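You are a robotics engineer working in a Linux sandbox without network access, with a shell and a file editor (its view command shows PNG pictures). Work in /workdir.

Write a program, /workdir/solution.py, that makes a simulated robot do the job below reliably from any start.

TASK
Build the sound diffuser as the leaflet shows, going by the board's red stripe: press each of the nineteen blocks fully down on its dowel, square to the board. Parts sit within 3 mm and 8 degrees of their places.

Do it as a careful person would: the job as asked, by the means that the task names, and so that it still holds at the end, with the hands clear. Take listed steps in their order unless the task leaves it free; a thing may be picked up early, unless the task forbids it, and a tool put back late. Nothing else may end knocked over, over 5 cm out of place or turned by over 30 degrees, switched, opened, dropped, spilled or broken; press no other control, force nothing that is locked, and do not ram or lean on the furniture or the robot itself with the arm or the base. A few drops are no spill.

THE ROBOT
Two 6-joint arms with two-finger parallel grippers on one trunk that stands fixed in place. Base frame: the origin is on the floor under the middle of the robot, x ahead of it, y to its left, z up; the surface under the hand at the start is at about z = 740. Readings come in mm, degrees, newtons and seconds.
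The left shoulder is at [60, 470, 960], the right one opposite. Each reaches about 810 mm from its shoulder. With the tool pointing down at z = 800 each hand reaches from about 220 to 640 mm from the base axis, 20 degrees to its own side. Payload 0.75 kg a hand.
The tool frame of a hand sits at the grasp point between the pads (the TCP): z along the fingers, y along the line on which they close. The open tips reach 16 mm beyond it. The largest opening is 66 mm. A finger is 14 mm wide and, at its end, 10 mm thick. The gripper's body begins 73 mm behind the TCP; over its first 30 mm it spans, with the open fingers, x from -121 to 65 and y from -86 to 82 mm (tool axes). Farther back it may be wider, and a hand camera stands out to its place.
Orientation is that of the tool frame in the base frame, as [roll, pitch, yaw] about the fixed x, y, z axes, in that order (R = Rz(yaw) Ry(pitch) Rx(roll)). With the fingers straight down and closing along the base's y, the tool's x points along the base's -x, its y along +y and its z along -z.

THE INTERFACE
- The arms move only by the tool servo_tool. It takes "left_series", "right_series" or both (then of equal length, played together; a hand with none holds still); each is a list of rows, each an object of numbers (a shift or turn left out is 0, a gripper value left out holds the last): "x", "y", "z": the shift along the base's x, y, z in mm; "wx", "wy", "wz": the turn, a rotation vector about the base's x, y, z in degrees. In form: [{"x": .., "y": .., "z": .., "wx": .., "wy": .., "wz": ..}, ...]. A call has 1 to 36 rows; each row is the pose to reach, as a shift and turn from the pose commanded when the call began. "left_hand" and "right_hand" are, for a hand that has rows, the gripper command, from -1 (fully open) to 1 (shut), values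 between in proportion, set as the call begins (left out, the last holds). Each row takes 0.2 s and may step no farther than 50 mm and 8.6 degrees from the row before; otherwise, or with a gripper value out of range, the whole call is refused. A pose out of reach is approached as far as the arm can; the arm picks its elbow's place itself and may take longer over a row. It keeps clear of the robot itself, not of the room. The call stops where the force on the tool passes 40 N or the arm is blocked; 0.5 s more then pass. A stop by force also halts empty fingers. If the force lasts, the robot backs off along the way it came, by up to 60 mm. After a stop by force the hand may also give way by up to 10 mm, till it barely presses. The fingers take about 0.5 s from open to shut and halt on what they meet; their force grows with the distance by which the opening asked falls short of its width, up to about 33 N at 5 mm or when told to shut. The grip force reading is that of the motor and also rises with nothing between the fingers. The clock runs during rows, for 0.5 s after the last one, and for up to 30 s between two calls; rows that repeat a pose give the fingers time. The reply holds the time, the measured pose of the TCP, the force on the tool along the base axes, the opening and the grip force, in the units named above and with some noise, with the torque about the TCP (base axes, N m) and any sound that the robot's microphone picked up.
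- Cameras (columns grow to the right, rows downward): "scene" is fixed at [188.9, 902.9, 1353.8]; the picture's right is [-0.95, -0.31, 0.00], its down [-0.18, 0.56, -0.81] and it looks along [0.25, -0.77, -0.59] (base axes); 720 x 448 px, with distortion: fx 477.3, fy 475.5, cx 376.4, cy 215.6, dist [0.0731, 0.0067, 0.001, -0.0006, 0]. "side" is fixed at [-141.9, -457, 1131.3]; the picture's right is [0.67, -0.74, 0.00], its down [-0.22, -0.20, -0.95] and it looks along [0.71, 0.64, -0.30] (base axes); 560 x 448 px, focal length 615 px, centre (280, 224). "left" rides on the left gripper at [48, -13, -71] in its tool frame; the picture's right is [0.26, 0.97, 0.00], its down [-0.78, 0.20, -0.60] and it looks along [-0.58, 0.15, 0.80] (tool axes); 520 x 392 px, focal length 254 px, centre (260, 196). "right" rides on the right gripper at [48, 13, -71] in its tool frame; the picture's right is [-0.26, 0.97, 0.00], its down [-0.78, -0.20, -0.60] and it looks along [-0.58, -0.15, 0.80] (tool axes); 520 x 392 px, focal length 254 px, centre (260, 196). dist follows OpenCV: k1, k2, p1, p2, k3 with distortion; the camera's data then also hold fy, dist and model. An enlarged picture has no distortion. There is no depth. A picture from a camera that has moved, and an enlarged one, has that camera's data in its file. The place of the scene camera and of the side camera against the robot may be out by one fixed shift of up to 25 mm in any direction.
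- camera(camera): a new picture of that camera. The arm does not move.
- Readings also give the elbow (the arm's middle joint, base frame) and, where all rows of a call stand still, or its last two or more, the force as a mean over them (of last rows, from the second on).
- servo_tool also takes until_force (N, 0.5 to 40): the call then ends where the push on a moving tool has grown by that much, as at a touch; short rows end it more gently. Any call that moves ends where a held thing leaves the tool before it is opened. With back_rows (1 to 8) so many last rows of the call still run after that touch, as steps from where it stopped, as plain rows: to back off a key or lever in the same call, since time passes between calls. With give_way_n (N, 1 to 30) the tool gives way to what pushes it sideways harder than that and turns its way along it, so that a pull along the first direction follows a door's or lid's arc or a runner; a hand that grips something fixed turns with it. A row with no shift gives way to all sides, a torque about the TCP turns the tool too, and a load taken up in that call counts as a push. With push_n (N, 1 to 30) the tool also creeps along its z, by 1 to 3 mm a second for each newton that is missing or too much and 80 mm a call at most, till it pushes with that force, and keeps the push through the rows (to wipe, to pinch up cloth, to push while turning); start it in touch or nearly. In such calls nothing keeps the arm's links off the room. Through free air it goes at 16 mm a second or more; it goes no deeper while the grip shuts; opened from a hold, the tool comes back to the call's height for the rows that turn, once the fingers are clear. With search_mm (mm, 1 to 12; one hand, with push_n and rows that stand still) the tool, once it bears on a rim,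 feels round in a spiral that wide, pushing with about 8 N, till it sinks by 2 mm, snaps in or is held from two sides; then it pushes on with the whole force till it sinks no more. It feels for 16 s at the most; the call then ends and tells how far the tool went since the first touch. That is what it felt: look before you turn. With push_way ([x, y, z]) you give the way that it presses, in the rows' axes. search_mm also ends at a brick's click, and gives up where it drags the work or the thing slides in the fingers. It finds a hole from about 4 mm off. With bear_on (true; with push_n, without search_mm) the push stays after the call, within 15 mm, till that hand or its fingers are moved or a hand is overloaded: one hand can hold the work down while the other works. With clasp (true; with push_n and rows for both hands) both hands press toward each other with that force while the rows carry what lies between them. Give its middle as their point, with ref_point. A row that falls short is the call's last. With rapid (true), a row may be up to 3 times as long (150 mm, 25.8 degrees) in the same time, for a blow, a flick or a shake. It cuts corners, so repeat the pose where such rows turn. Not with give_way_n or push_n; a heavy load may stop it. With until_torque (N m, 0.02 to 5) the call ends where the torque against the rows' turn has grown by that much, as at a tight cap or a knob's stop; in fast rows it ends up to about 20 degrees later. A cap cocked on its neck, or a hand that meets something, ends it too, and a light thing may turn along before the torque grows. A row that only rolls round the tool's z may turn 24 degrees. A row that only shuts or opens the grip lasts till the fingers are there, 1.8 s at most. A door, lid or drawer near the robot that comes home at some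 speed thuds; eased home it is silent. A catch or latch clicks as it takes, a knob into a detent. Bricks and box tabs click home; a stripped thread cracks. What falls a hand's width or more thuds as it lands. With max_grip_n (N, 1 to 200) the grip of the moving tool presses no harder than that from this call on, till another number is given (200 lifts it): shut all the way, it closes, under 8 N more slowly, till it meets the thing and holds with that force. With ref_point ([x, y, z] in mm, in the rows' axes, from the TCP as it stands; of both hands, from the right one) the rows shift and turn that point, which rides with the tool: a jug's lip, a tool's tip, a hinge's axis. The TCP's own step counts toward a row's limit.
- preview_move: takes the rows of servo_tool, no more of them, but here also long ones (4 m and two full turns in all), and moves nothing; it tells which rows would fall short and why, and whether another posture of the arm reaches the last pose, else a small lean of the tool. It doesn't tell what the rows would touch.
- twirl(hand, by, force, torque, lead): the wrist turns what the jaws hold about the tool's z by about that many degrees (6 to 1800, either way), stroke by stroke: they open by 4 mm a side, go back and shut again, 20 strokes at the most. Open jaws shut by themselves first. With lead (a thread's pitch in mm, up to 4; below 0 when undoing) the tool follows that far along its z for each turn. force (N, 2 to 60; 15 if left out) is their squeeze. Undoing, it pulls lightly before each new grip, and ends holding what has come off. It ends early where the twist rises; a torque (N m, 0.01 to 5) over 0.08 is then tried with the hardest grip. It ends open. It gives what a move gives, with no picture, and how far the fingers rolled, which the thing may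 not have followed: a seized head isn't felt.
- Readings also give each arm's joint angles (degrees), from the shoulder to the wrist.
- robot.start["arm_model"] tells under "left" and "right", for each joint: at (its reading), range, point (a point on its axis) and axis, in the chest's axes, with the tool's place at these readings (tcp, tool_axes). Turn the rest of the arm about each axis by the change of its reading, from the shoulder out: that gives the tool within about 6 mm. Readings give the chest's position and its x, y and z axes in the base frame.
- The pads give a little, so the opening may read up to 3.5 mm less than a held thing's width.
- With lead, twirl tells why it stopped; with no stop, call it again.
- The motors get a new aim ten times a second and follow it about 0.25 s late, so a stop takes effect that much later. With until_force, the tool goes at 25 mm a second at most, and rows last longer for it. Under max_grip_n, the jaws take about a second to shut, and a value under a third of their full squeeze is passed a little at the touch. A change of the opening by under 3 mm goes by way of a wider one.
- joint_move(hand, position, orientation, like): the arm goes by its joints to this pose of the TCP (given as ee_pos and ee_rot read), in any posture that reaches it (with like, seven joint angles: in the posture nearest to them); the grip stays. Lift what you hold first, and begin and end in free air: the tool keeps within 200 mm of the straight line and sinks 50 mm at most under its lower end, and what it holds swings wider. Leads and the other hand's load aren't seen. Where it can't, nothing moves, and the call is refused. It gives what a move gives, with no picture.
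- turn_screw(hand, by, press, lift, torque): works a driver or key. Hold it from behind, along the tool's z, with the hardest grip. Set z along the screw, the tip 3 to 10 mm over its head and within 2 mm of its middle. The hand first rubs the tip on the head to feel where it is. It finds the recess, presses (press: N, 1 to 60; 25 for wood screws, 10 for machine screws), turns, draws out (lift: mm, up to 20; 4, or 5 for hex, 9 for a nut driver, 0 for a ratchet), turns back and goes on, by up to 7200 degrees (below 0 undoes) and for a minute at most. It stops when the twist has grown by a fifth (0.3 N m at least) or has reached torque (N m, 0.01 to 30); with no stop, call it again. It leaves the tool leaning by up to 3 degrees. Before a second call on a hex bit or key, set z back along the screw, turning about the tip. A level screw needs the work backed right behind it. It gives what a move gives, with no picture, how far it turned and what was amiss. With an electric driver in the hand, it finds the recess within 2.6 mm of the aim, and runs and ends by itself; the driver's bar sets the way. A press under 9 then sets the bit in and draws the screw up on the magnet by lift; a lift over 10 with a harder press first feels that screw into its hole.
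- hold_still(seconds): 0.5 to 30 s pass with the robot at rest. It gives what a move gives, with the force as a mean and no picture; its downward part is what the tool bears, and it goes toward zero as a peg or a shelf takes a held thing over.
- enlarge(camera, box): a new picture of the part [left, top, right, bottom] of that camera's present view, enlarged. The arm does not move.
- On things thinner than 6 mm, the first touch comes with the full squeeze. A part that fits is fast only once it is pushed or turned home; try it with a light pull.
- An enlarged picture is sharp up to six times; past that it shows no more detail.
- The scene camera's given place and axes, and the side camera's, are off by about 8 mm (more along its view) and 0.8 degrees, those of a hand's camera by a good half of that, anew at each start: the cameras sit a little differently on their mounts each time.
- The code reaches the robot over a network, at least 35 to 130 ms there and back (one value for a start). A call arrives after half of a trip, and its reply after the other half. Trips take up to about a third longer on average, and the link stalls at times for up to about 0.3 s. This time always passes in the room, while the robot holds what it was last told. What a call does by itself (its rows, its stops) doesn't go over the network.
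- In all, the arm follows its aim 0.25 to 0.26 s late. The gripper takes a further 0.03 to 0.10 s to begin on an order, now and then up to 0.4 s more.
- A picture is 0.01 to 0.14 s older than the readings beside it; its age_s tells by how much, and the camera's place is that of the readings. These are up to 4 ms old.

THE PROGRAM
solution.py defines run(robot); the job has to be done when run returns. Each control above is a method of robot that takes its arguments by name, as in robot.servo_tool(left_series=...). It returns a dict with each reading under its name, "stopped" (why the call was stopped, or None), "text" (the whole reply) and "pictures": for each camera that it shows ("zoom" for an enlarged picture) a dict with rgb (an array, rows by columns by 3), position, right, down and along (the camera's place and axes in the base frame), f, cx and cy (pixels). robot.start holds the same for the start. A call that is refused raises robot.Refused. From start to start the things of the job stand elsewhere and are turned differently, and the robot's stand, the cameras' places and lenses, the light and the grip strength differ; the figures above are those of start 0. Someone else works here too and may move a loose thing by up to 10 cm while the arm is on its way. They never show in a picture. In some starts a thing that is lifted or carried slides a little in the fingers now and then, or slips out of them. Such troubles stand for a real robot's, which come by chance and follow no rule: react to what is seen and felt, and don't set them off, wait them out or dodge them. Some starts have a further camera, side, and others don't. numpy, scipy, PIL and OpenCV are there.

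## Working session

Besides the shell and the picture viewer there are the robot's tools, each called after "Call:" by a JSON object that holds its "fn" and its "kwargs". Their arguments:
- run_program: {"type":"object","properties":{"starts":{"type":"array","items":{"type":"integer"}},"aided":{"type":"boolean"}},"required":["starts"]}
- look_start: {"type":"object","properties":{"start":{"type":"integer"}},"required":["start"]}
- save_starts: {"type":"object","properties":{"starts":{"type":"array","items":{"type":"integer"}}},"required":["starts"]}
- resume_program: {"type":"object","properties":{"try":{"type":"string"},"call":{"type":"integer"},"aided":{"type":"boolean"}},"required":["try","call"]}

Start 0 reads:
time_s: 0.0
left_ee_pos: [268.5, 108.6, 1077.4]
left_ee_rot: [179.2, -0.5, 179.9]
left_contact_force: [0.1, 1.4, -0.2]
left_wrist_torque: [0.0, 0.0, 0.01]
left_width: 65.9
left_finger_force: 0.0
left_joint angles: [60.0, 12.5, 0.0, 70.4, 0.0, 98.0, 59.8]
left_elbow: [120.8, 364.2, 1239.8]
right_ee_pos: [337.6, -99.7, 981.5]
right_ee_rot: [-179.3, -0.4, -179.8]
right_contact_force: [-0.8, -0.8, -0.5]
right_wrist_torque: [-0.04, -0.02, -0.02]
right_width: 66.0
right_finger_force: 0.0
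right_joint angles: [53.2, 22.0, 0.0, 74.6, -0.1, 84.3, 52.9]
right_elbow: [161.6, -335.0, 1217.9]
chest position: [0.1, 0.1, 959.9]
chest axes: [[1.0, 0.0004, 0.0], [-0.0004, 1.0, 0.0], [0.0, 0.0, 1.0]]
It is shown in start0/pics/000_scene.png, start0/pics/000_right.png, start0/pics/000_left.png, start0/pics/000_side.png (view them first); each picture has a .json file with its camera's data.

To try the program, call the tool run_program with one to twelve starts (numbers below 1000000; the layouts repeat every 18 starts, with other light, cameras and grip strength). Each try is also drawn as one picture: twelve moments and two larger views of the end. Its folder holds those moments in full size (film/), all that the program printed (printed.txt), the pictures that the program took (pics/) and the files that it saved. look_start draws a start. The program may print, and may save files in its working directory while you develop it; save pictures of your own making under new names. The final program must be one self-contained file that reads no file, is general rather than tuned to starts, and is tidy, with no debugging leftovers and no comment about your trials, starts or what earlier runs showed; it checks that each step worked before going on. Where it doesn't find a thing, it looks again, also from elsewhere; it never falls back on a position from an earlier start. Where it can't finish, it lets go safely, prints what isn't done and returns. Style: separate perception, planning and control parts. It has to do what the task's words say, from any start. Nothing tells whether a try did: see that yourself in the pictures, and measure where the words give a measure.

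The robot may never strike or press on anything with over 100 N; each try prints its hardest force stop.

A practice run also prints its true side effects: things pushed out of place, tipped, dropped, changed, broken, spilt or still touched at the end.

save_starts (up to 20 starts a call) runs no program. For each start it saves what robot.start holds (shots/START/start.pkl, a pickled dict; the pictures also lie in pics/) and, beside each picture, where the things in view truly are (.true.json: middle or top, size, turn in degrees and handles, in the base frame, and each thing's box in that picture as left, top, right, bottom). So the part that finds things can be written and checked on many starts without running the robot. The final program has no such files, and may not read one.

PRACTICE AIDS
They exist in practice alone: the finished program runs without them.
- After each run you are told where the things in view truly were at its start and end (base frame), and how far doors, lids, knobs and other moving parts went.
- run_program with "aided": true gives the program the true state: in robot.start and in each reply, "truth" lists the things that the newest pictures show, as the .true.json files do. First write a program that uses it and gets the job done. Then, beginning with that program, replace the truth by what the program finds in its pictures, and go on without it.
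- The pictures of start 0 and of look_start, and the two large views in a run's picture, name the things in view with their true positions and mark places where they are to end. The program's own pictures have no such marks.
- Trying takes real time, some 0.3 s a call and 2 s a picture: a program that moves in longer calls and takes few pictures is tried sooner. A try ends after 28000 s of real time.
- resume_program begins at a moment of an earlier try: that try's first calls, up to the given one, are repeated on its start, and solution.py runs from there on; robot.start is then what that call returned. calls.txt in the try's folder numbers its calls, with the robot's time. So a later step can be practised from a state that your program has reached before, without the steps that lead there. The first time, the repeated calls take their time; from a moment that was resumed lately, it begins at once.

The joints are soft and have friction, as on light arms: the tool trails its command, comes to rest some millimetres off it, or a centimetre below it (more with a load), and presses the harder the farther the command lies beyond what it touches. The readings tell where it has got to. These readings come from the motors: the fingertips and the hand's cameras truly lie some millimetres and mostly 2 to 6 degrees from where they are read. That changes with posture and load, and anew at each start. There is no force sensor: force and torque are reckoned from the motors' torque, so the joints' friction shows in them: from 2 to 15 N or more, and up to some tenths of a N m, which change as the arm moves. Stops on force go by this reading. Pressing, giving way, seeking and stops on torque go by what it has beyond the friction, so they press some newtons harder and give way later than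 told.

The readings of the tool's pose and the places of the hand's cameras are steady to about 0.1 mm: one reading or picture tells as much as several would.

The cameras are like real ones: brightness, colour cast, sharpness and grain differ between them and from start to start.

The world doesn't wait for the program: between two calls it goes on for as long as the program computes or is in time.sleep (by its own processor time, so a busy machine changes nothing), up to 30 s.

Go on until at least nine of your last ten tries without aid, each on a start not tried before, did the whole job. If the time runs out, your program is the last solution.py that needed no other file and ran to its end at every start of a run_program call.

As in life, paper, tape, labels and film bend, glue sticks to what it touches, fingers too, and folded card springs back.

```bash
cd /workdir; ls -laR . | head -50; cat start0/pics/*.json; nproc; free -g; python3 -V; pip list 2>/dev/null
```

```text
.:
total 16
drwxr-xr-x  4 agent agent 4096 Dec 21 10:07 .
drwxr-xr-x 22 root  root  4096 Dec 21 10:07 ..
drwxr-xr-x  2 agent agent 4096 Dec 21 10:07 pics
drwxr-xr-x  3 agent agent 4096 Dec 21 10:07 start0

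./pics:
total 8
drwxr-xr-x 2 agent agent 4096 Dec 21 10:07 .
drwxr-xr-x 4 agent agent 4096 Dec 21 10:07 ..

./start0:
total 12
drwxr-xr-x 3 agent agent 4096 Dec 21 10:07 .
drwxr-xr-x 4 agent agent 4096 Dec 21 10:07 ..
drwxr-xr-x 2 agent agent 4096 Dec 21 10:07 pics

./start0/pics:
total 1288
drwxr-xr-x 2 agent agent   4096 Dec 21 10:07 .
drwxr-xr-x 3 agent agent   4096 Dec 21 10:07 ..
-rw-r--r-- 1 agent agent    195 Jan  1  1970 000_left.json
-rw-r--r-- 1 agent agent 280097 Jan  1  1970 000_left.png
-rw-r--r-- 1 agent agent    198 Jan  1  1970 000_right.json
-rw-r--r-- 1 agent agent 252854 Jan  1  1970 000_right.png
-rw-r--r-- 1 agent agent    274 Jan  1  1970 000_scene.json
-rw-r--r-- 1 agent agent 432438 Jan  1  1970 000_scene.png
-rw-r--r-- 1 agent agent    198 Jan  1  1970 000_side.json
-rw-r--r-- 1 agent agent 323001 Jan  1  1970 000_side.png
{"position": [221.1, 95.1, 1148.2], "right": [-0.2545, 0.9669, 0.0156], "down": [0.7807, 0.1959, 0.5934], "along": [0.5707, 0.1632, -0.8047], "f": 254.1, "cx": 260.0, "cy": 196.0, "age_s": 0.083}{"position": [290.4, -86.7, 1053.9], "right": [0.2509, 0.9679, -0.0144], "down": [0.7811, -0.1936, 0.5936], "along": [0.5717, -0.1602, -0.8046], "f": 254.1, "cx": 260.0, "cy": 196.0, "age_s": 0.088}{"position": [188.9, 902.9, 1353.8], "right": [-0.9506, -0.3106, 0.0], "down": [-0.1824, 0.5584, -0.8093], "along": [0.2513, -0.7693, -0.5874], "f": 477.3, "cx": 376.4, "cy": 215.6, "fy": 475.5, "dist": [0.0731, 0.0067, 0.001, -0.0006, 0], "model": "radial", "age_s": 0.079}{"position": [-141.9, -457.0, 1131.3], "right": [0.6727, -0.7399, 0.0], "down": [-0.2236, -0.2033, -0.9532], "along": [0.7054, 0.6412, -0.3022], "f": 615.4, "cx": 280.0, "cy": 224.0, "age_s": 0.094}2
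               total        used        free      shared  buff/cache   available
Mem:               3           0           3           0           0           3
Swap:              0           0           0
Python 3.13.15
```

View /workdir/start0/pics/000_scene.png

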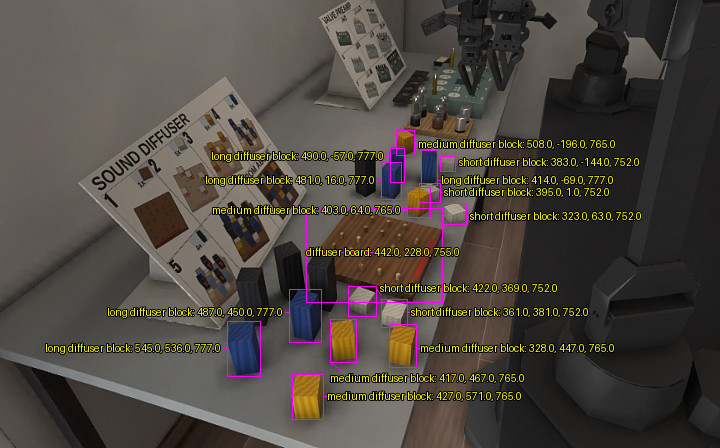

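View /workdir/start0/pics/000_right.png

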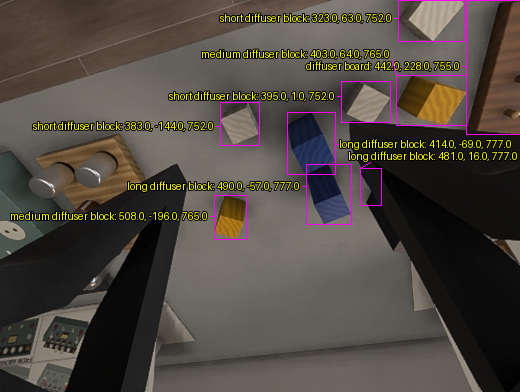

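View /workdir/start0/pics/000_left.png

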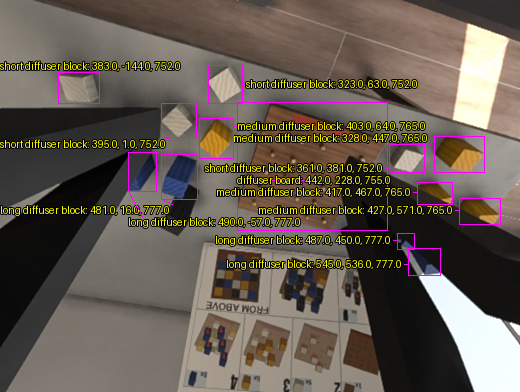

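View /workdir/start0/pics/000_side.png

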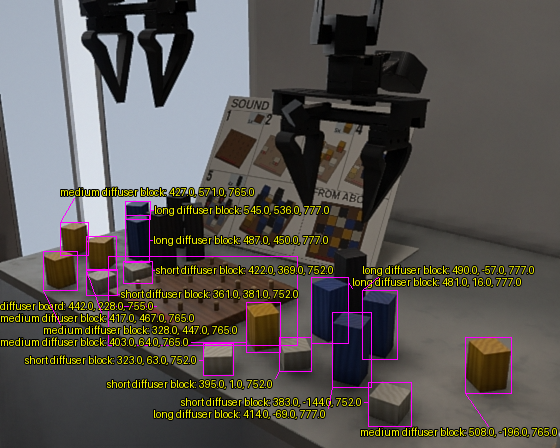

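Call:
{"fn": "save_starts", "kwargs": {"starts": [0,1,2,3,4,5,6,7,8,9,10,11,12,13,14,15,16,17]}}

```text
shots/0: start.pkl, pics/000_scene.true.json, pics/000_right.true.json, pics/000_left.true.json, pics/000_side.true.json
shots/1: start.pkl, pics/000_scene.true.json, pics/000_right.true.json, pics/000_left.true.json, pics/000_side.true.json
shots/2: start.pkl, pics/000_scene.true.json, pics/000_right.true.json, pics/000_left.true.json, pics/000_side.true.json
shots/3: start.pkl, pics/000_scene.true.json, pics/000_right.true.json, pics/000_left.true.json, pics/000_side.true.json
shots/4: start.pkl, pics/000_scene.true.json, pics/000_right.true.json, pics/000_left.true.json, pics/000_side.true.json
shots/5: start.pkl, pics/000_scene.true.json, pics/000_right.true.json, pics/000_left.true.json, pics/000_side.true.json
shots/6: start.pkl, pics/000_scene.true.json, pics/000_right.true.json, pics/000_left.true.json, pics/000_side.true.json
shots/7: start.pkl, pics/000_scene.true.json, pics/000_right.true.json, pics/000_left.true.json, pics/000_side.true.json
shots/8: start.pkl, pics/000_scene.true.json, pics/000_right.true.json, pics/000_left.true.json, pics/000_side.true.json
shots/9: start.pkl, pics/000_scene.true.json, pics/000_right.true.json, pics/000_left.true.json, pics/000_side.true.json
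shots/10: start.pkl, pics/000_scene.true.json, pics/000_right.true.json, pics/000_left.true.json, pics/000_side.true.json
shots/11: start.pkl, pics/000_scene.true.json, pics/000_right.true.json, pics/000_left.true.json, pics/000_side.true.json
shots/12: start.pkl, pics/000_scene.true.json, pics/000_right.true.json, pics/000_left.true.json, pics/000_side.true.json
shots/13: start.pkl, pics/000_scene.true.json, pics/000_right.true.json, pics/000_left.true.json, pics/000_side.true.json
shots/14: start.pkl, pics/000_scene.true.json, pics/000_right.true.json, pics/000_left.true.json, pics/000_side.true.json
shots/15: start.pkl, pics/000_scene.true.json, pics/000_right.true.json, pics/000_left.true.json, pics/000_side.true.json
shots/16: start.pkl, pics/000_scene.true.json, pics/000_right.true.json, pics/000_left.true.json, pics/000_side.true.json
shots/17: start.pkl, pics/000_scene.true.json, pics/000_right.true.json, pics/000_left.true.json, pics/000_side.true.json
```

```bash
cd /workdir; ls -R shots | head -40; python3 -c "
import numpy, scipy, cv2, PIL; print(numpy.__version__, scipy.__version__, cv2.__version__, PIL.__version__)"; python3 -c "import matplotlib; print(matplotlib.__version__)"; which gcc g++
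```

```text
shots:
0
1
10
11
12
13
14
15
16
17
2
3
4
5
6
7
8
9

shots/0:
pics
start.pkl

shots/0/pics:
000_left.json
000_left.png
000_left.true.json
000_right.json
000_right.png
000_right.true.json
000_scene.json
000_scene.png
000_scene.true.json
000_side.json
000_side.png
000_side.true.json

shots/1:
pics
2.3.5 1.16.1 4.12.0 12.3.0Traceback (most recent call last):
  File "<string>", line 1, in <module>
    import matplotlib; print(matplotlib.__version__)
    ^^^^^^^^^^^^^^^^^
ModuleNotFoundError: No module named 'matplotlib'
which: no gcc in (/usr/local/sbin:/usr/local/bin:/usr/sbin:/usr/bin:/sbin:/bin)
which: no g++ in (/usr/local/sbin:/usr/local/bin:/usr/sbin:/usr/bin:/sbin:/bin)
```

```bash
cd /workdir; cat shots/0/pics/000_scene.true.json; echo; python3 -c "
import pickle, numpy as np
s=pickle.load(open('shots/0/start.pkl','rb'))
for k,v in s.items():
    if k=='pictures':
        for c,p in v.items(): print(c,{a:(b.shape if a=='rgb' else b) for a,b in p.items()})
    else: print(k,repr(v))
"
```

```text
{"time_s": 0.0, "things": [{"name": "diffuser board", "centre": [442.0, 228.0, 755.0], "size": [200.0, 208.0, 31.0], "yaw": -93.0, "tilt": 0, "foot_top_z": [740.0, 771.0], "box": [306, 208, 442, 302]}, {"name": "short diffuser block", "centre": [422.0, 369.0, 752.0], "size": [34.0, 34.0, 25.0], "yaw": -99.0, "tilt": 0, "foot_top_z": [740.0, 765.0], "box": [348, 286, 376, 316]}, {"name": "short diffuser block", "centre": [323.0, 63.0, 752.0], "size": [34.0, 34.0, 25.0], "yaw": -135.0, "tilt": 0, "foot_top_z": [740.0, 765.0], "box": [443, 203, 466, 224]}, {"name": "short diffuser block", "centre": [361.0, 381.0, 752.0], "size": [34.0, 34.0, 25.0], "yaw": -91.0, "tilt": 0, "foot_top_z": [740.0, 765.0], "box": [381, 299, 407, 327]}, {"name": "short diffuser block",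 "centre": [383.0, -144.0, 752.0], "size": [34.0, 34.0, 25.0], "yaw": -81.0, "tilt": 0, "foot_top_z": [740.0, 765.0], "box": [440, 156, 455, 171]}, {"name": "short diffuser block", "centre": [395.0, 1.0, 752.0], "size": [34.0, 34.0, 25.0], "yaw": -37.0, "tilt": 0, "foot_top_z": [740.0, 765.0], "box": [419, 183, 440, 202]}, {"name": "medium diffuser block", "centre": [427.0, 571.0, 765.0], "size": [34.0, 34.0, 50.0], "yaw": 107.0, "tilt": 0, "foot_top_z": [740.0, 790.0], "box": [292, 374, 323, 419]}, {"name": "medium diffuser block", "centre": [417.0, 467.0, 765.0], "size": [34.0, 34.0, 50.0], "yaw": 119.0, "tilt": 0, "foot_top_z": [740.0, 790.0], "box": [330, 319, 356, 362]}, {"name": "medium diffuser block", "centre": [508.0, -196.0, 765.0], "size": [34.0, 34.0, 50.0], "yaw": -124.0, "tilt": 0, "foot_top_z": [740.0, 790.0], "box": [396, 130, 414, 155]}, {"name": "medium diffuser block", "centre": [328.0, 447.0, 765.0], "size": [34.0, 34.0, 50.0], "yaw": -87.0, "tilt": 0, "foot_top_z": [740.0, 790.0], "box": [389, 324, 416, 367]}, {"name": "medium diffuser block", "centre": [403.0, 64.0, 765.0], "size": [34.0, 34.0, 50.0], "yaw": -117.0, "tilt": 0, "foot_top_z": [740.0, 790.0], "box": [407, 187, 430, 217]}, {"name": "long diffuser block", "centre": [414.0, -69.0, 777.0], "size": [34.0, 34.0, 75.0], "yaw": 15.0, "tilt": 0, "foot_top_z": [740.0, 815.0], "box": [421, 150, 437, 185]}, {"name": "long diffuser block", "centre": [481.0, 16.0, 777.0], "size": [34.0, 34.0, 75.0], "yaw": 171.0, "tilt": 0, "foot_top_z": [740.0, 815.0], "box": [381, 162, 401, 199]}, {"name": "long diffuser block", "centre": [545.0, 536.0, 777.0], "size": [34.0, 34.0, 75.0], "yaw": -62.0, "tilt": 0, "foot_top_z": [740.0, 815.0], "box": [227, 321, 260, 376]}, {"name": "long diffuser block", "centre":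 [490.0, -57.0, 777.0], "size": [34.0, 34.0, 75.0], "yaw": -75.0, "tilt": 0, "foot_top_z": [740.0, 815.0], "box": [390, 148, 404, 182]}, {"name": "long diffuser block", "centre": [487.0, 450.0, 777.0], "size": [34.0, 34.0, 75.0], "yaw": -89.0, "tilt": 0, "foot_top_z": [740.0, 815.0], "box": [289, 289, 321, 342]}]}
stopped None
text 'time_s: 0.0\nleft_ee_pos: [268.5, 108.6, 1077.4]\nleft_ee_rot: [179.2, -0.5, 179.9]\nleft_contact_force: [0.1, 1.4, -0.2]\nleft_wrist_torque: [0.0, 0.0, 0.01]\nleft_width: 65.9\nleft_finger_force: 0.0\nleft_joint angles: [60.0, 12.5, 0.0, 70.4, 0.0, 98.0, 59.8]\nleft_elbow: [120.8, 364.2, 1239.8]\nright_ee_pos: [337.6, -99.7, 981.5]\nright_ee_rot: [-179.3, -0.4, -179.8]\nright_contact_force: [-0.8, -0.8, -0.5]\nright_wrist_torque: [-0.04, -0.02, -0.02]\nright_width: 66.0\nright_finger_force: 0.0\nright_joint angles: [53.2, 22.0, 0.0, 74.6, -0.1, 84.3, 52.9]\nright_elbow: [161.6, -335.0, 1217.9]\nchest position: [0.1, 0.1, 959.9]\nchest axes: [[1.0, 0.0004, 0.0], [-0.0004, 1.0, 0.0], [0.0, 0.0, 1.0]]'
time_s 0.0
left_ee_pos [268.5, 108.6, 1077.4]
left_ee_rot [179.2, -0.5, 179.9]
left_contact_force [0.1, 1.4, -0.2]
left_wrist_torque [0.0, 0.0, 0.01]
left_width 65.9
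left_finger_force 0.0
left_joint angles [60.0, 12.5, 0.0, 70.4, 0.0, 98.0, 59.8]
left_elbow [120.8, 364.2, 1239.8]
right_ee_pos [337.6, -99.7, 981.5]
right_ee_rot [-179.3, -0.4, -179.8]
right_contact_force [-0.8, -0.8, -0.5]
right_wrist_torque [-0.04, -0.02, -0.02]
right_width 66.0
right_finger_force 0.0
right_joint angles [53.2, 22.0, 0.0, 74.6, -0.1, 84.3, 52.9]
right_elbow [161.6, -335.0, 1217.9]
chest position [0.1, 0.1, 959.9]
chest axes [[1.0, 0.0004, 0.0], [-0.0004, 1.0, 0.0], [0.0, 0.0, 1.0]]
scene {'position': array([ 188.9,  902.9, 1353.8]), 'right': array([-0.9506, -0.3106,  0.    ]), 'down': array([-0.1824,  0.5584, -0.8093]), 'along': array([ 0.2513, -0.7693, -0.5874]), 'f': 477.3, 'cx': 376.4, 'cy': 215.6, 'fy': 475.5, 'dist': array([ 0.0731,  0.0067,  0.001 , -0.0006,  0.    ]), 'model': 'radial', 'age_s': 0.079, 'rgb': (448, 720, 3)}
right {'position': array([ 290.4,  -86.7, 1053.9]), 'right': array([ 0.2509,  0.9679, -0.0144]), 'down': array([ 0.7811, -0.1936,  0.5936]), 'along': array([ 0.5717, -0.1602, -0.8046]), 'f': 254.1, 'cx': 260.0, 'cy': 196.0, 'age_s': 0.088, 'rgb': (392, 520, 3)}
left {'position': array([ 221.1,   95.1, 1148.2]), 'right': array([-0.2545,  0.9669,  0.0156]), 'down': array([0.7807, 0.1959, 0.5934]), 'along': array([ 0.5707,  0.1632, -0.8047]), 'f': 254.1, 'cx': 260.0, 'cy': 196.0, 'age_s': 0.083, 'rgb': (392, 520, 3)}
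side {'position': array([-141.9, -457. , 1131.3]), 'right': array([ 0.6727, -0.7399,  0.    ]), 'down': array([-0.2236, -0.2033, -0.9532]), 'along': array([ 0.7054,  0.6412, -0.3022]), 'f': 615.4, 'cx': 280.0, 'cy': 224.0, 'age_s': 0.094, 'rgb': (448, 560, 3)}
arm_model {'left': {'at': [60.04, 12.49, 0.0, 70.42, 0.02, 98.05, 59.85], 'range': [[-175.0, 175.0], [-104.0, 70.0], [0.0, 0.0], [2.0, 178.0], [-175.0, 175.0], [-105.0, 126.0], [-175.0, 175.0]], 'point': [[60.0, 470.0, -48.0], [60.0, 470.0, 0.0], [60.0, 470.0, 0.0], [121.4, 363.4, 280.0], [220.6, 191.5, 304.7], [270.1, 105.5, 317.0], [269.2, 107.0, 212.3]], 'axis': [[0.0, 0.0, -1.0], [0.8663, 0.4995, 0.0], [0.0, 0.0, 0.0], [0.8663, 0.4995, 0.0], [-0.4956, 0.8597, -0.1234], [0.8664, 0.4994, -0.0003], [0.0087, -0.0144, 0.9999]], 'slides': [False, False, False, False, False, False, False], 'tcp': [268.5, 108.4, 117.3], 'tool_axes': [[-1.0, 0.0025, 0.0079], [0.0026, 0.9999, 0.0143], [-0.0079, 0.0144, -0.9999]]}, 'right': {'at': [53.17, 22.01, 0.0, 74.6, -0.08, 84.27, 52.92], 'range': [[-175.0, 175.0], [-104.0, 70.0], [0.0, 0.0], [2.0, 178.0], [-175.0, 175.0], [-105.0, 126.0], [-175.0, 175.0]], 'point': [[60.0, -470.0, -48.1], [60.0, -470.0, 0.0], [60.0, -470.0, 0.0], [160.5, -335.8, 255.8], [279.6, -176.8, 232.8], [339.1, -97.3, 221.3], [338.3, -98.6, 116.6]], 'axis': [[0.0, 0.0, 1.0], [-0.8005, 0.5994, 0.0], [0.0, 0.0, 0.0], [-0.8005, 0.5994, 0.0], [0.5954, 0.7951, -0.1151], [-0.8006, 0.5993, -0.0014], [-0.0081, -0.013, -0.9999]], 'slides': [False, False, False, False, False, False, False], 'tcp': [337.6, -99.9, 21.6], 'tool_axes': [[-1.0, -0.0037, 0.0073], [-0.0038, 0.9999, -0.013], [-0.0073, -0.013, -0.9999]]}}
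```

```bash
cd /workdir; mkdir -p v; python3 -c "
from PIL import Image
for g in range(3):
    W=Image.new('RGB',(720*2,448*3))
    for i in range(6):
        W.paste(Image.open(f'shots/{g*6+i}/pics/000_scene.png'),((i%2)*720,(i//2)*448))
    W.save(f'v/scenes{g}.png')
"
```

```text
(no output)
```

View /workdir/v/scenes0.png

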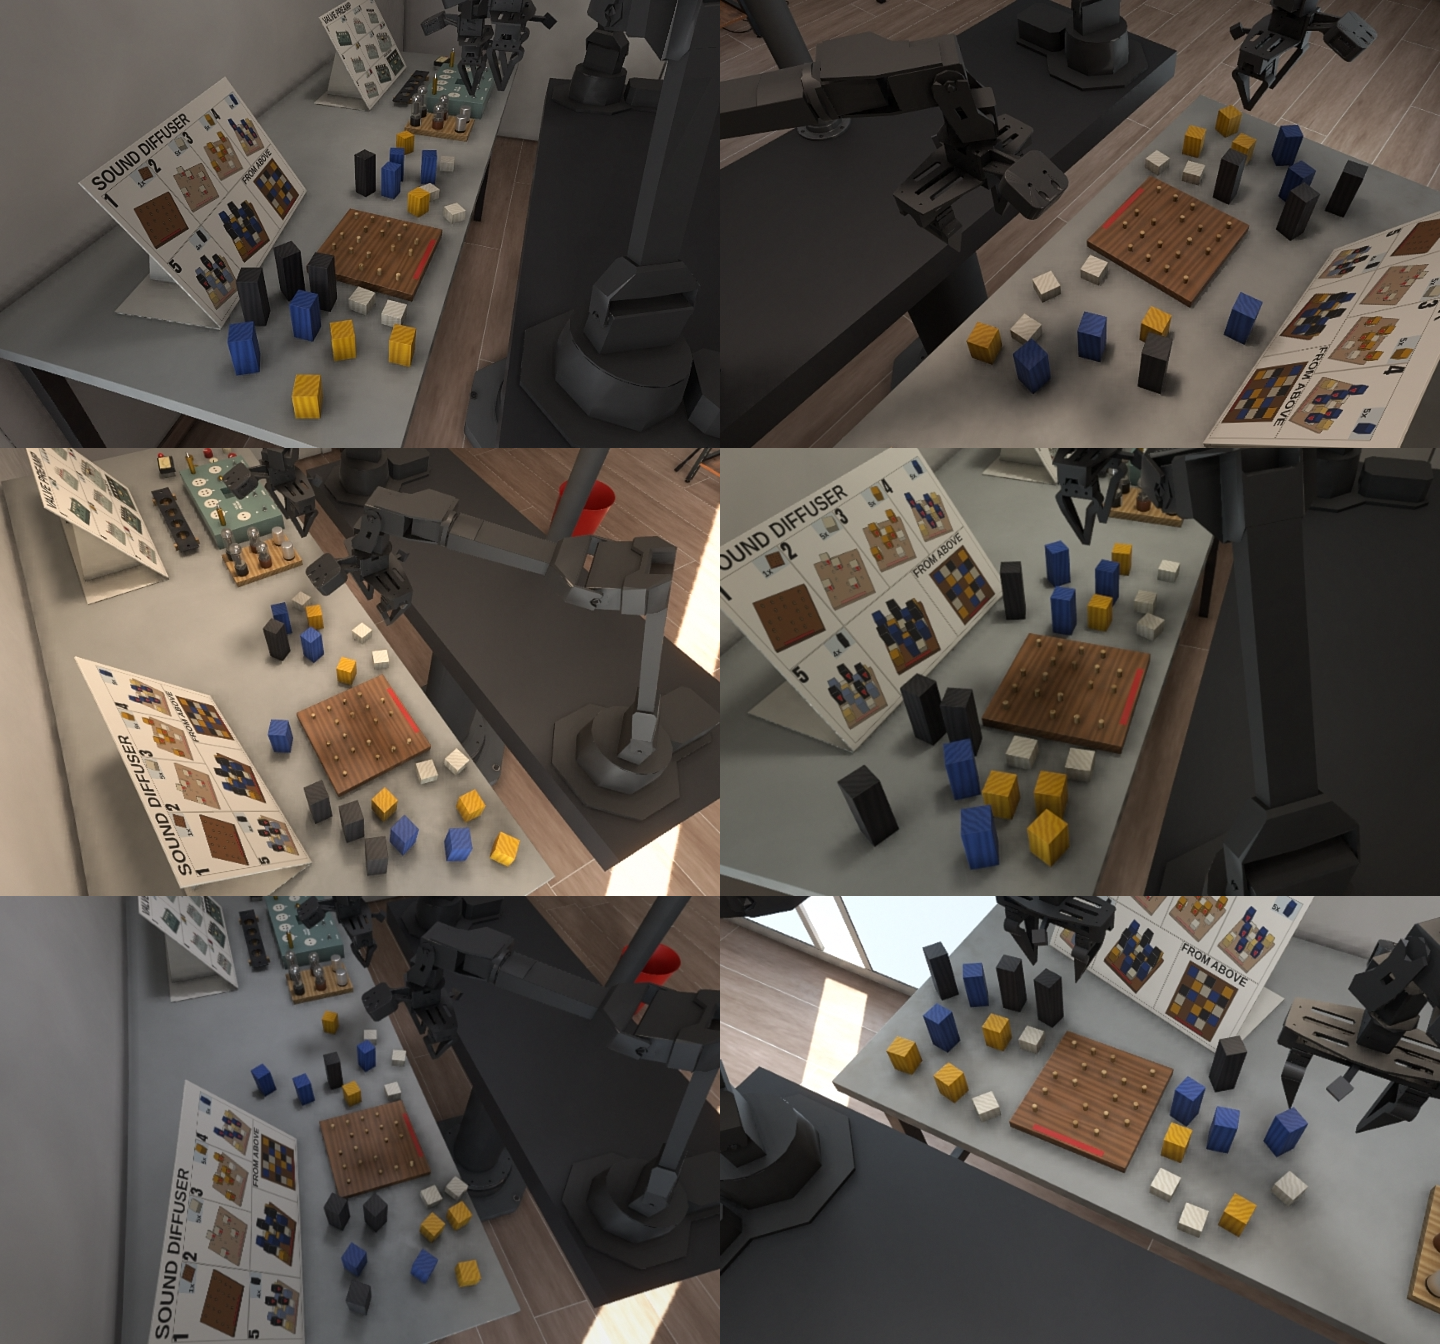

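View /workdir/v/scenes1.png

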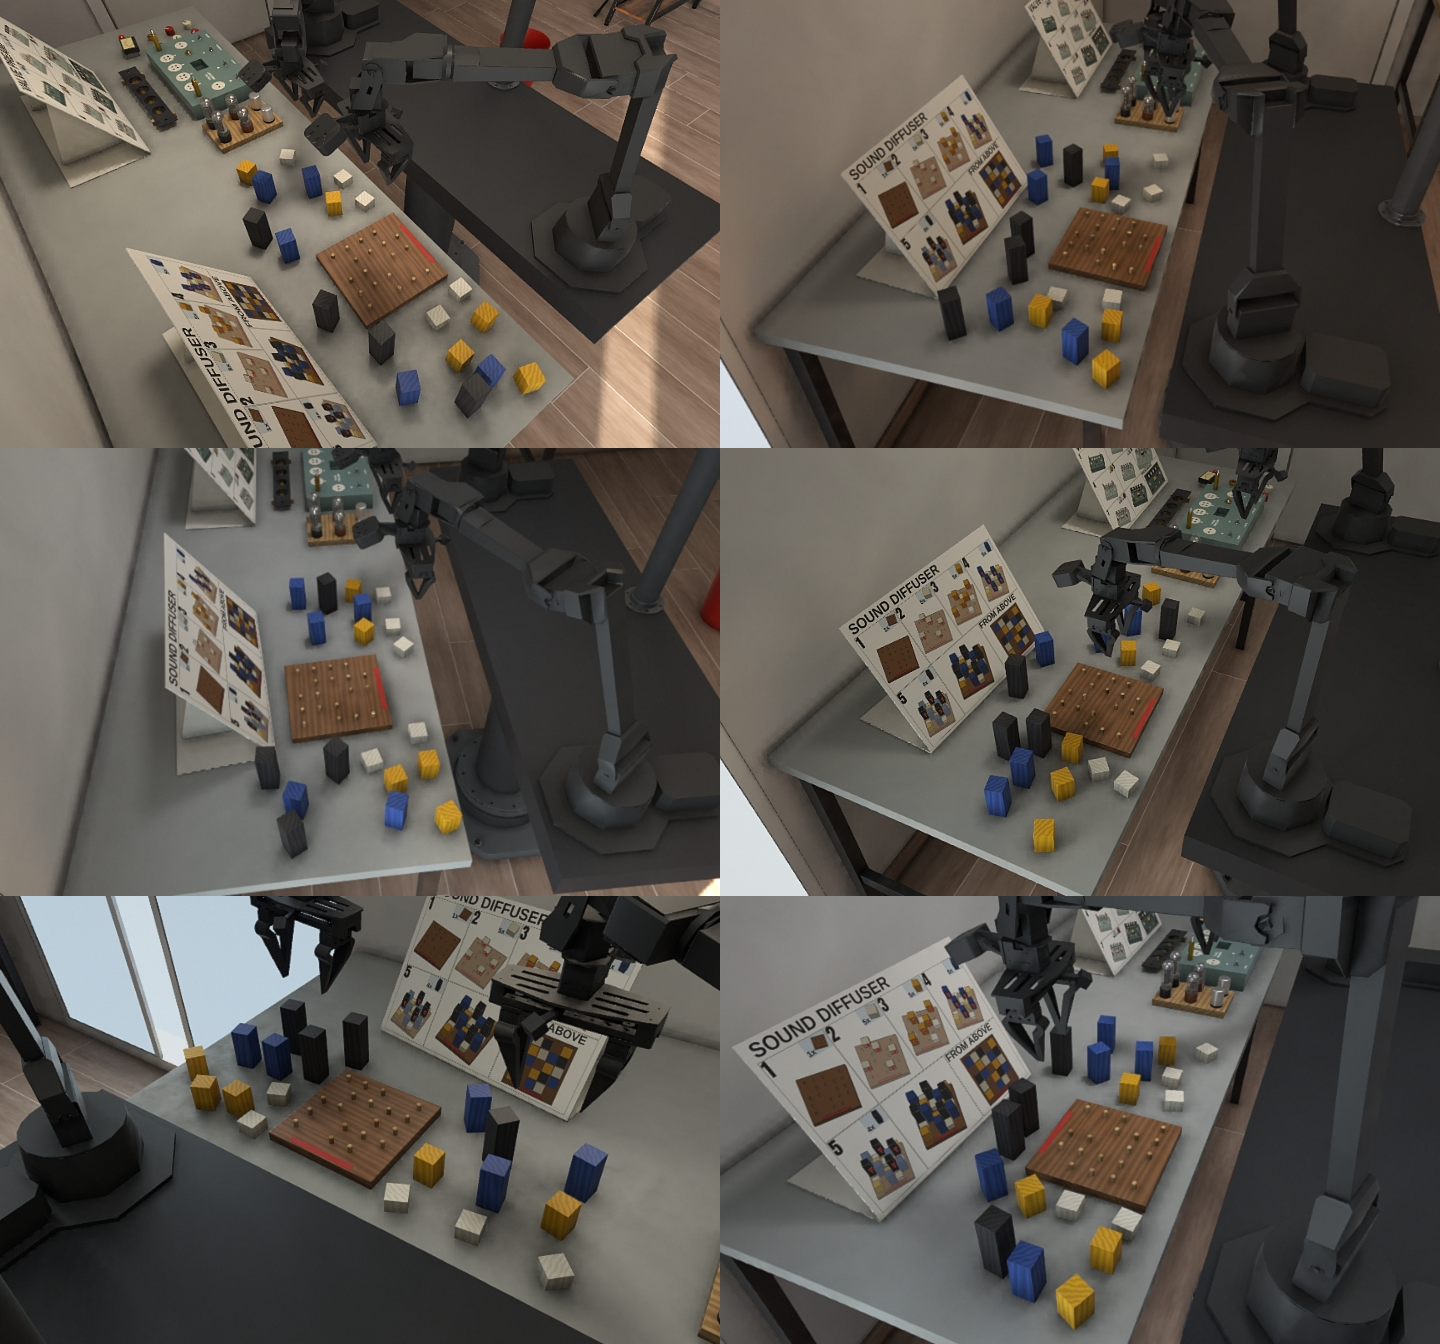

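View /workdir/v/scenes2.png

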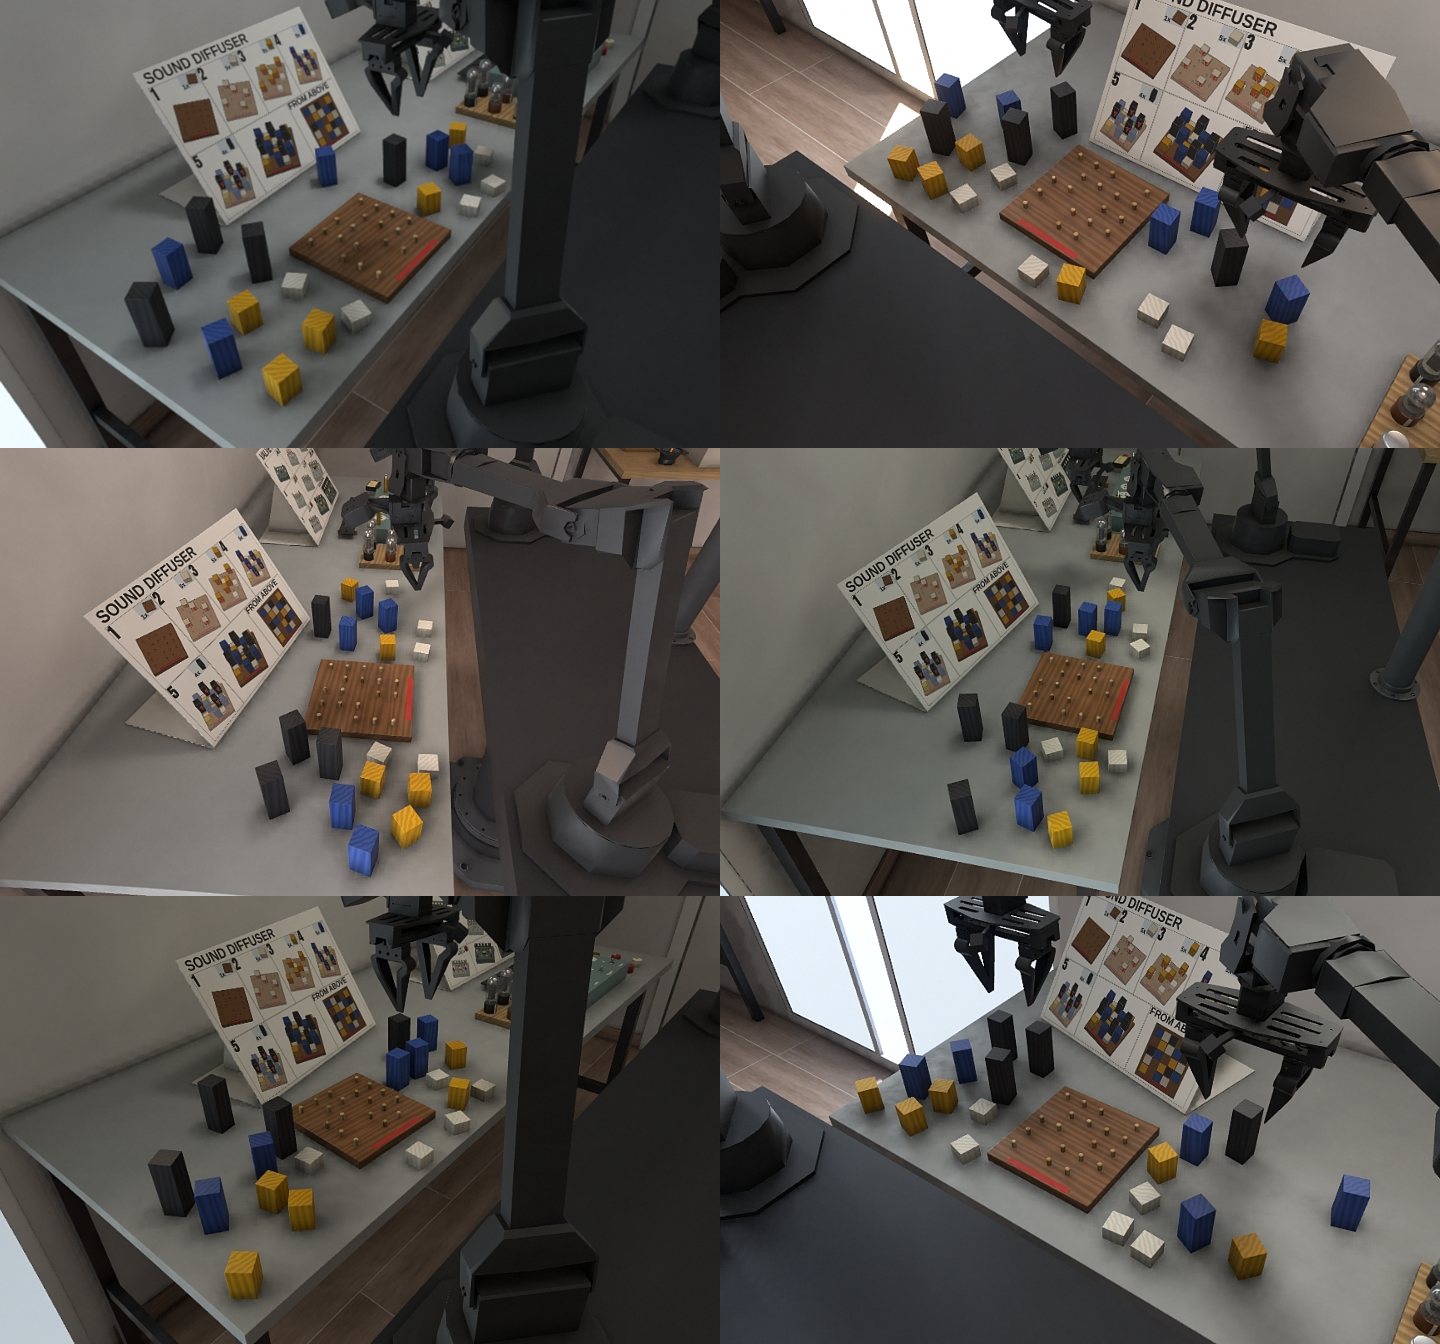

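```bash
cd /workdir; python3 -c "
import json,glob,pickle
for s in range(18):
    th={}
    for c in ['scene','left','right','side']:
        for t in json.load(open(f'shots/{s}/pics/000_{c}.true.json'))['things']:
            th[(t['name'],tuple(t['centre']))]=t
    st=pickle.load(open(f'shots/{s}/start.pkl','rb'))
    print(s,len(th),st['left_ee_pos'],st['right_ee_pos'],st['chest position'],st['chest axes'][0],st['arm_model']['left']['point'][1], st['pictures']['scene']['position'])
    for k,t in sorted(th.items()):
        if 'block' not in k[0] or s in (0,): print('   ',k,t['size'],t['yaw'],t['foot_top_z'])
    b=[t['centre'] for k,t in th.items() if 'block' in k[0]]
    print('    x',min(p[0] for p in b),max(p[0] for p in b),'y',min(p[1] for p in b),max(p[1] for p in b), set(k[0] for k in th))
"
```

```text
0 16 [268.5, 108.6, 1077.4] [337.6, -99.7, 981.5] [0.1, 0.1, 959.9] [1.0, 0.0004, 0.0] [60.0, 470.0, 0.0] [ 188.9  902.9 1353.8]
    ('diffuser board', (442.0, 228.0, 755.0)) [200.0, 208.0, 31.0] -93.0 [740.0, 771.0]
    ('long diffuser block', (414.0, -69.0, 777.0)) [34.0, 34.0, 75.0] 15.0 [740.0, 815.0]
    ('long diffuser block', (481.0, 16.0, 777.0)) [34.0, 34.0, 75.0] 171.0 [740.0, 815.0]
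    ('long diffuser block', (487.0, 450.0, 777.0)) [34.0, 34.0, 75.0] -89.0 [740.0, 815.0]
    ('long diffuser block', (490.0, -57.0, 777.0)) [34.0, 34.0, 75.0] -75.0 [740.0, 815.0]
    ('long diffuser block', (545.0, 536.0, 777.0)) [34.0, 34.0, 75.0] -62.0 [740.0, 815.0]
    ('medium diffuser block', (328.0, 447.0, 765.0)) [34.0, 34.0, 50.0] -87.0 [740.0, 790.0]
    ('medium diffuser block', (403.0, 64.0, 765.0)) [34.0, 34.0, 50.0] -117.0 [740.0, 790.0]
    ('medium diffuser block', (417.0, 467.0, 765.0)) [34.0, 34.0, 50.0] 119.0 [740.0, 790.0]
    ('medium diffuser block', (427.0, 571.0, 765.0)) [34.0, 34.0, 50.0] 107.0 [740.0, 790.0]
    ('medium diffuser block', (508.0, -196.0, 765.0)) [34.0, 34.0, 50.0] -124.0 [740.0, 790.0]
    ('short diffuser block', (323.0, 63.0, 752.0)) [34.0, 34.0, 25.0] -135.0 [740.0, 765.0]
    ('short diffuser block', (361.0, 381.0, 752.0)) [34.0, 34.0, 25.0] -91.0 [740.0, 765.0]
    ('short diffuser block', (383.0, -144.0, 752.0)) [34.0, 34.0, 25.0] -81.0 [740.0, 765.0]
    ('short diffuser block', (395.0, 1.0, 752.0)) [34.0, 34.0, 25.0] -37.0 [740.0, 765.0]
    ('short diffuser block', (422.0, 369.0, 752.0)) [34.0, 34.0, 25.0] -99.0 [740.0, 765.0]
    x 323.0 545.0 y -196.0 571.0 {'medium diffuser block', 'short diffuser block', 'long diffuser block', 'diffuser board'}
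1 16 [465.7, 336.3, 1015.1] [335.4, -109.5, 1040.6] [-0.1, -0.0, 960.1] [1.0, 0.0004, 0.0] [60.0, 470.0, 0.0] [ 668.8 -347.  1496.2]
    ('diffuser board', (406.0, 220.0, 755.0)) [200.0, 208.0, 31.0] -90.0 [740.0, 771.0]
    x 291.0 590.0 y -128.0 542.0 {'medium diffuser block', 'short diffuser block', 'long diffuser block', 'diffuser board'}
2 16 [336.9, 104.6, 1027.2] [369.7, -193.1, 1015.7] [0.1, 0.1, 960.1] [1.0, 0.0004, 0.0] [60.0, 470.0, 0.0] [ 636.4  589.4 1638.3]
    ('diffuser board', (406.0, 170.0, 755.0)) [200.0, 208.0, 31.0] -90.0 [740.0, 771.0]
    x 276.0 559.0 y -219.0 497.0 {'medium diffuser block', 'short diffuser block', 'long diffuser block', 'diffuser board'}
3 16 [342.8, 82.8, 1017.2] [260.9, -123.9, 1074.2] [0.2, 0.2, 959.8] [1.0, 0.0, 0.0] [60.0, 470.0, 0.0] [ 141.1  754.3 1409.5]
    ('diffuser board', (371.0, 133.0, 755.0)) [200.0, 208.0, 31.0] -88.0 [740.0, 771.0]
    x 289.0 492.0 y -215.0 423.0 {'medium diffuser block', 'short diffuser block', 'long diffuser block', 'diffuser board'}
4 16 [331.2, 121.8, 1023.3] [375.1, -182.6, 995.6] [0.1, -0.1, 960.1] [1.0, 0.0004, 0.0] [60.0, 470.0, 0.0] [ 582.8  611.2 1609.1]
    ('diffuser board', (456.0, 170.0, 755.0)) [200.0, 208.0, 31.0] -90.0 [740.0, 771.0]
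    x 314.0 662.0 y -227.0 488.0 {'medium diffuser block', 'short diffuser block', 'long diffuser block', 'diffuser board'}
5 16 [429.8, 235.1, 994.7] [322.5, -144.3, 1052.7] [-0.1, -0.1, 960.0] [1.0, 0.0, 0.0] [60.0, 470.0, 0.0] [ -78.1  -98.2 1551.6]
    ('diffuser board', (405.0, 165.0, 755.0)) [200.0, 208.0, 31.0] -88.0 [740.0, 771.0]
    x 277.0 508.0 y -167.0 479.0 {'medium diffuser block', 'short diffuser block', 'long diffuser block', 'diffuser board'}
6 16 [369.3, 194.2, 1032.6] [335.2, -106.9, 952.9] [-0.1, 0.0, 960.1] [1.0, 0.0004, 0.0] [60.0, 470.0, 0.0] [ 695.7  636.9 1602.7]
    ('diffuser board', (378.0, 221.0, 755.0)) [200.0, 208.0, 31.0] -93.0 [740.0, 771.0]
    x 286.0 516.0 y -181.0 572.0 {'medium diffuser block', 'short diffuser block', 'long diffuser block', 'diffuser board'}
7 16 [273.9, 92.1, 1070.8] [332.8, -115.7, 996.3] [-0.2, -0.0, 960.1] [1.0, 0.0, 0.0] [60.0, 470.0, 0.0] [ 142.9 1116.4 1612.6]
    ('diffuser board', (366.0, 173.0, 755.0)) [200.0, 208.0, 31.0] -93.0 [740.0, 771.0]
    x 288.0 612.0 y -180.0 499.0 {'medium diffuser block', 'short diffuser block', 'long diffuser block', 'diffuser board'}
8 16 [341.2, 90.4, 1028.0] [355.9, -217.7, 1002.8] [-0.0, 0.0, 960.1] [1.0, 0.0, 0.0] [60.0, 470.0, 0.0] [ 546.2  952.9 1791.3]
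    ('diffuser board', (503.0, 131.0, 755.0)) [200.0, 208.0, 31.0] -86.0 [740.0, 771.0]
    x 322.0 596.0 y -183.0 447.0 {'medium diffuser block', 'short diffuser block', 'long diffuser block', 'diffuser board'}
9 16 [406.5, 365.4, 984.1] [283.8, -51.4, 1082.2] [0.0, -0.1, 960.2] [1.0, 0.0, 0.0] [60.0, 470.0, 0.0] [  64.7 1149.1 1702.2]
    ('diffuser board', (446.0, 329.0, 755.0)) [200.0, 208.0, 31.0] -89.0 [740.0, 771.0]
    x 320.0 631.0 y -76.0 662.0 {'medium diffuser block', 'short diffuser block', 'long diffuser block', 'diffuser board'}
10 16 [339.2, 311.6, 1039.0] [286.3, -36.0, 1037.4] [0.0, 0.1, 960.1] [1.0, 0.0004, 0.0] [60.0, 470.0, 0.0] [-196.  -170.6 1413.3]
    ('diffuser board', (399.0, 287.0, 755.0)) [200.0, 208.0, 31.0] -91.0 [740.0, 771.0]
    x 292.0 506.0 y -88.0 617.0 {'medium diffuser block', 'short diffuser block', 'long diffuser block', 'diffuser board'}
11 16 [444.4, 326.2, 1008.4] [335.0, -109.9, 997.9] [-0.0, -0.2, 960.0] [1.0, 0.0, 0.0] [60.0, 470.0, 0.0] [ 150.5  884.7 1383.8]
    ('diffuser board', (390.0, 240.0, 755.0)) [200.0, 208.0, 31.0] 90.0 [740.0, 771.0]
    x 301.0 521.0 y -119.0 527.0 {'medium diffuser block', 'short diffuser block', 'long diffuser block', 'diffuser board'}
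12 16 [361.7, 208.3, 1039.6] [336.1, -105.9, 991.1] [-0.0, -0.0, 960.0] [1.0, 0.0, 0.0] [60.0, 470.0, 0.0] [ -17.2  794.2 1370. ]
    ('diffuser board', (421.0, 221.0, 755.0)) [200.0, 208.0, 31.0] -91.0 [740.0, 771.0]
    x 318.0 638.0 y -166.0 541.0 {'medium diffuser block', 'short diffuser block', 'long diffuser block', 'diffuser board'}
13 16 [415.5, 278.5, 1031.0] [330.5, -122.3, 1029.8] [-0.0, 0.1, 959.9] [1.0, 0.0004, 0.0] [60.0, 470.0, 0.0] [ -92.4 -234.2 1511. ]
    ('diffuser board', (427.0, 214.0, 755.0)) [200.0, 208.0, 31.0] -90.0 [740.0, 771.0]
    x 273.0 518.0 y -151.0 575.0 {'medium diffuser block', 'short diffuser block', 'long diffuser block', 'diffuser board'}
14 16 [332.7, 117.6, 1013.1] [318.4, -152.6, 1015.4] [-0.1, -0.1, 960.0] [1.0, 0.0, 0.0] [60.0, 470.0, 0.0] [ 348.7  813.  1419.9]
    ('diffuser board', (416.0, 180.0, 755.0)) [200.0, 208.0, 31.0] -90.0 [740.0, 771.0]
    x 280.0 494.0 y -239.0 508.0 {'medium diffuser block', 'short diffuser block', 'long diffuser block', 'diffuser board'}
15 16 [282.7, 54.6, 1063.0] [469.3, -333.1, 985.9] [0.2, 0.1, 959.9] [1.0, 0.0, 0.0] [60.0, 470.0, 0.0] [ 202.5  960.6 1657.8]
    ('diffuser board', (405.0, 74.0, 755.0)) [200.0, 208.0, 31.0] -93.0 [740.0, 771.0]
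    x 287.0 515.0 y -325.0 407.0 {'medium diffuser block', 'short diffuser block', 'long diffuser block', 'diffuser board'}
16 16 [364.3, 204.1, 1048.1] [325.3, -136.5, 1061.0] [0.2, -0.0, 960.1] [1.0, 0.0004, 0.0] [60.0, 470.0, 0.0] [ -14.2  742.4 1321.9]
    ('diffuser board', (528.0, 156.0, 755.0)) [200.0, 208.0, 31.0] -94.0 [740.0, 771.0]
    x 368.0 592.0 y -150.0 526.0 {'medium diffuser block', 'short diffuser block', 'long diffuser block', 'diffuser board'}
17 16 [359.5, 213.0, 1058.3] [330.7, -123.3, 1048.3] [0.1, -0.1, 960.0] [1.0, 0.0, 0.0] [60.0, 470.0, 0.0] [-137.6 -292.3 1446.3]
    ('diffuser board', (418.0, 164.0, 755.0)) [200.0, 208.0, 31.0] -90.0 [740.0, 771.0]
    x 302.0 516.0 y -246.0 526.0 {'medium diffuser block', 'short diffuser block', 'long diffuser block', 'diffuser board'}
```

```bash
cd /workdir; cat > solution.py <<'E'
import numpy as np, pickle
def run(robot):
    print(robot.start.get('truth'))
    print([a for a in dir(robot) if not a.startswith('_')])
    r=robot.enlarge(camera='scene',box=[60,60,340,340]); print(r['text'], r['pictures']['zoom']['rgb'].shape, {k:v for k,v in r['pictures']['zoom'].items() if k!='rgb'})
    r=robot.enlarge(camera='left',box=[190,230,390,392]); print(r['text'], r['pictures']['zoom']['rgb'].shape)
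    r=robot.enlarge(camera='left',box=[0,0,520,392]); print(r['text'], r['pictures']['zoom']['rgb'].shape)
    rows=[dict(x=10*i,y=12*i,z=-8*i,wy=-3.5*i) for i in range(1,11)]
    r=robot.servo_tool(left_series=rows); print(r['text'], list(r['pictures']), list(r))
    r=robot.camera(camera='left'); print(r['text'])
    r=robot.enlarge(camera='left',box=[110,60,410,300]); print(r['text'], r['pictures']['zoom']['rgb'].shape)
    print(r.get('truth'))
    r=robot.preview_move(left_series=[dict(x=100,y=-400,z=-200)]); print(r)
E
```

```text
(no output)
```

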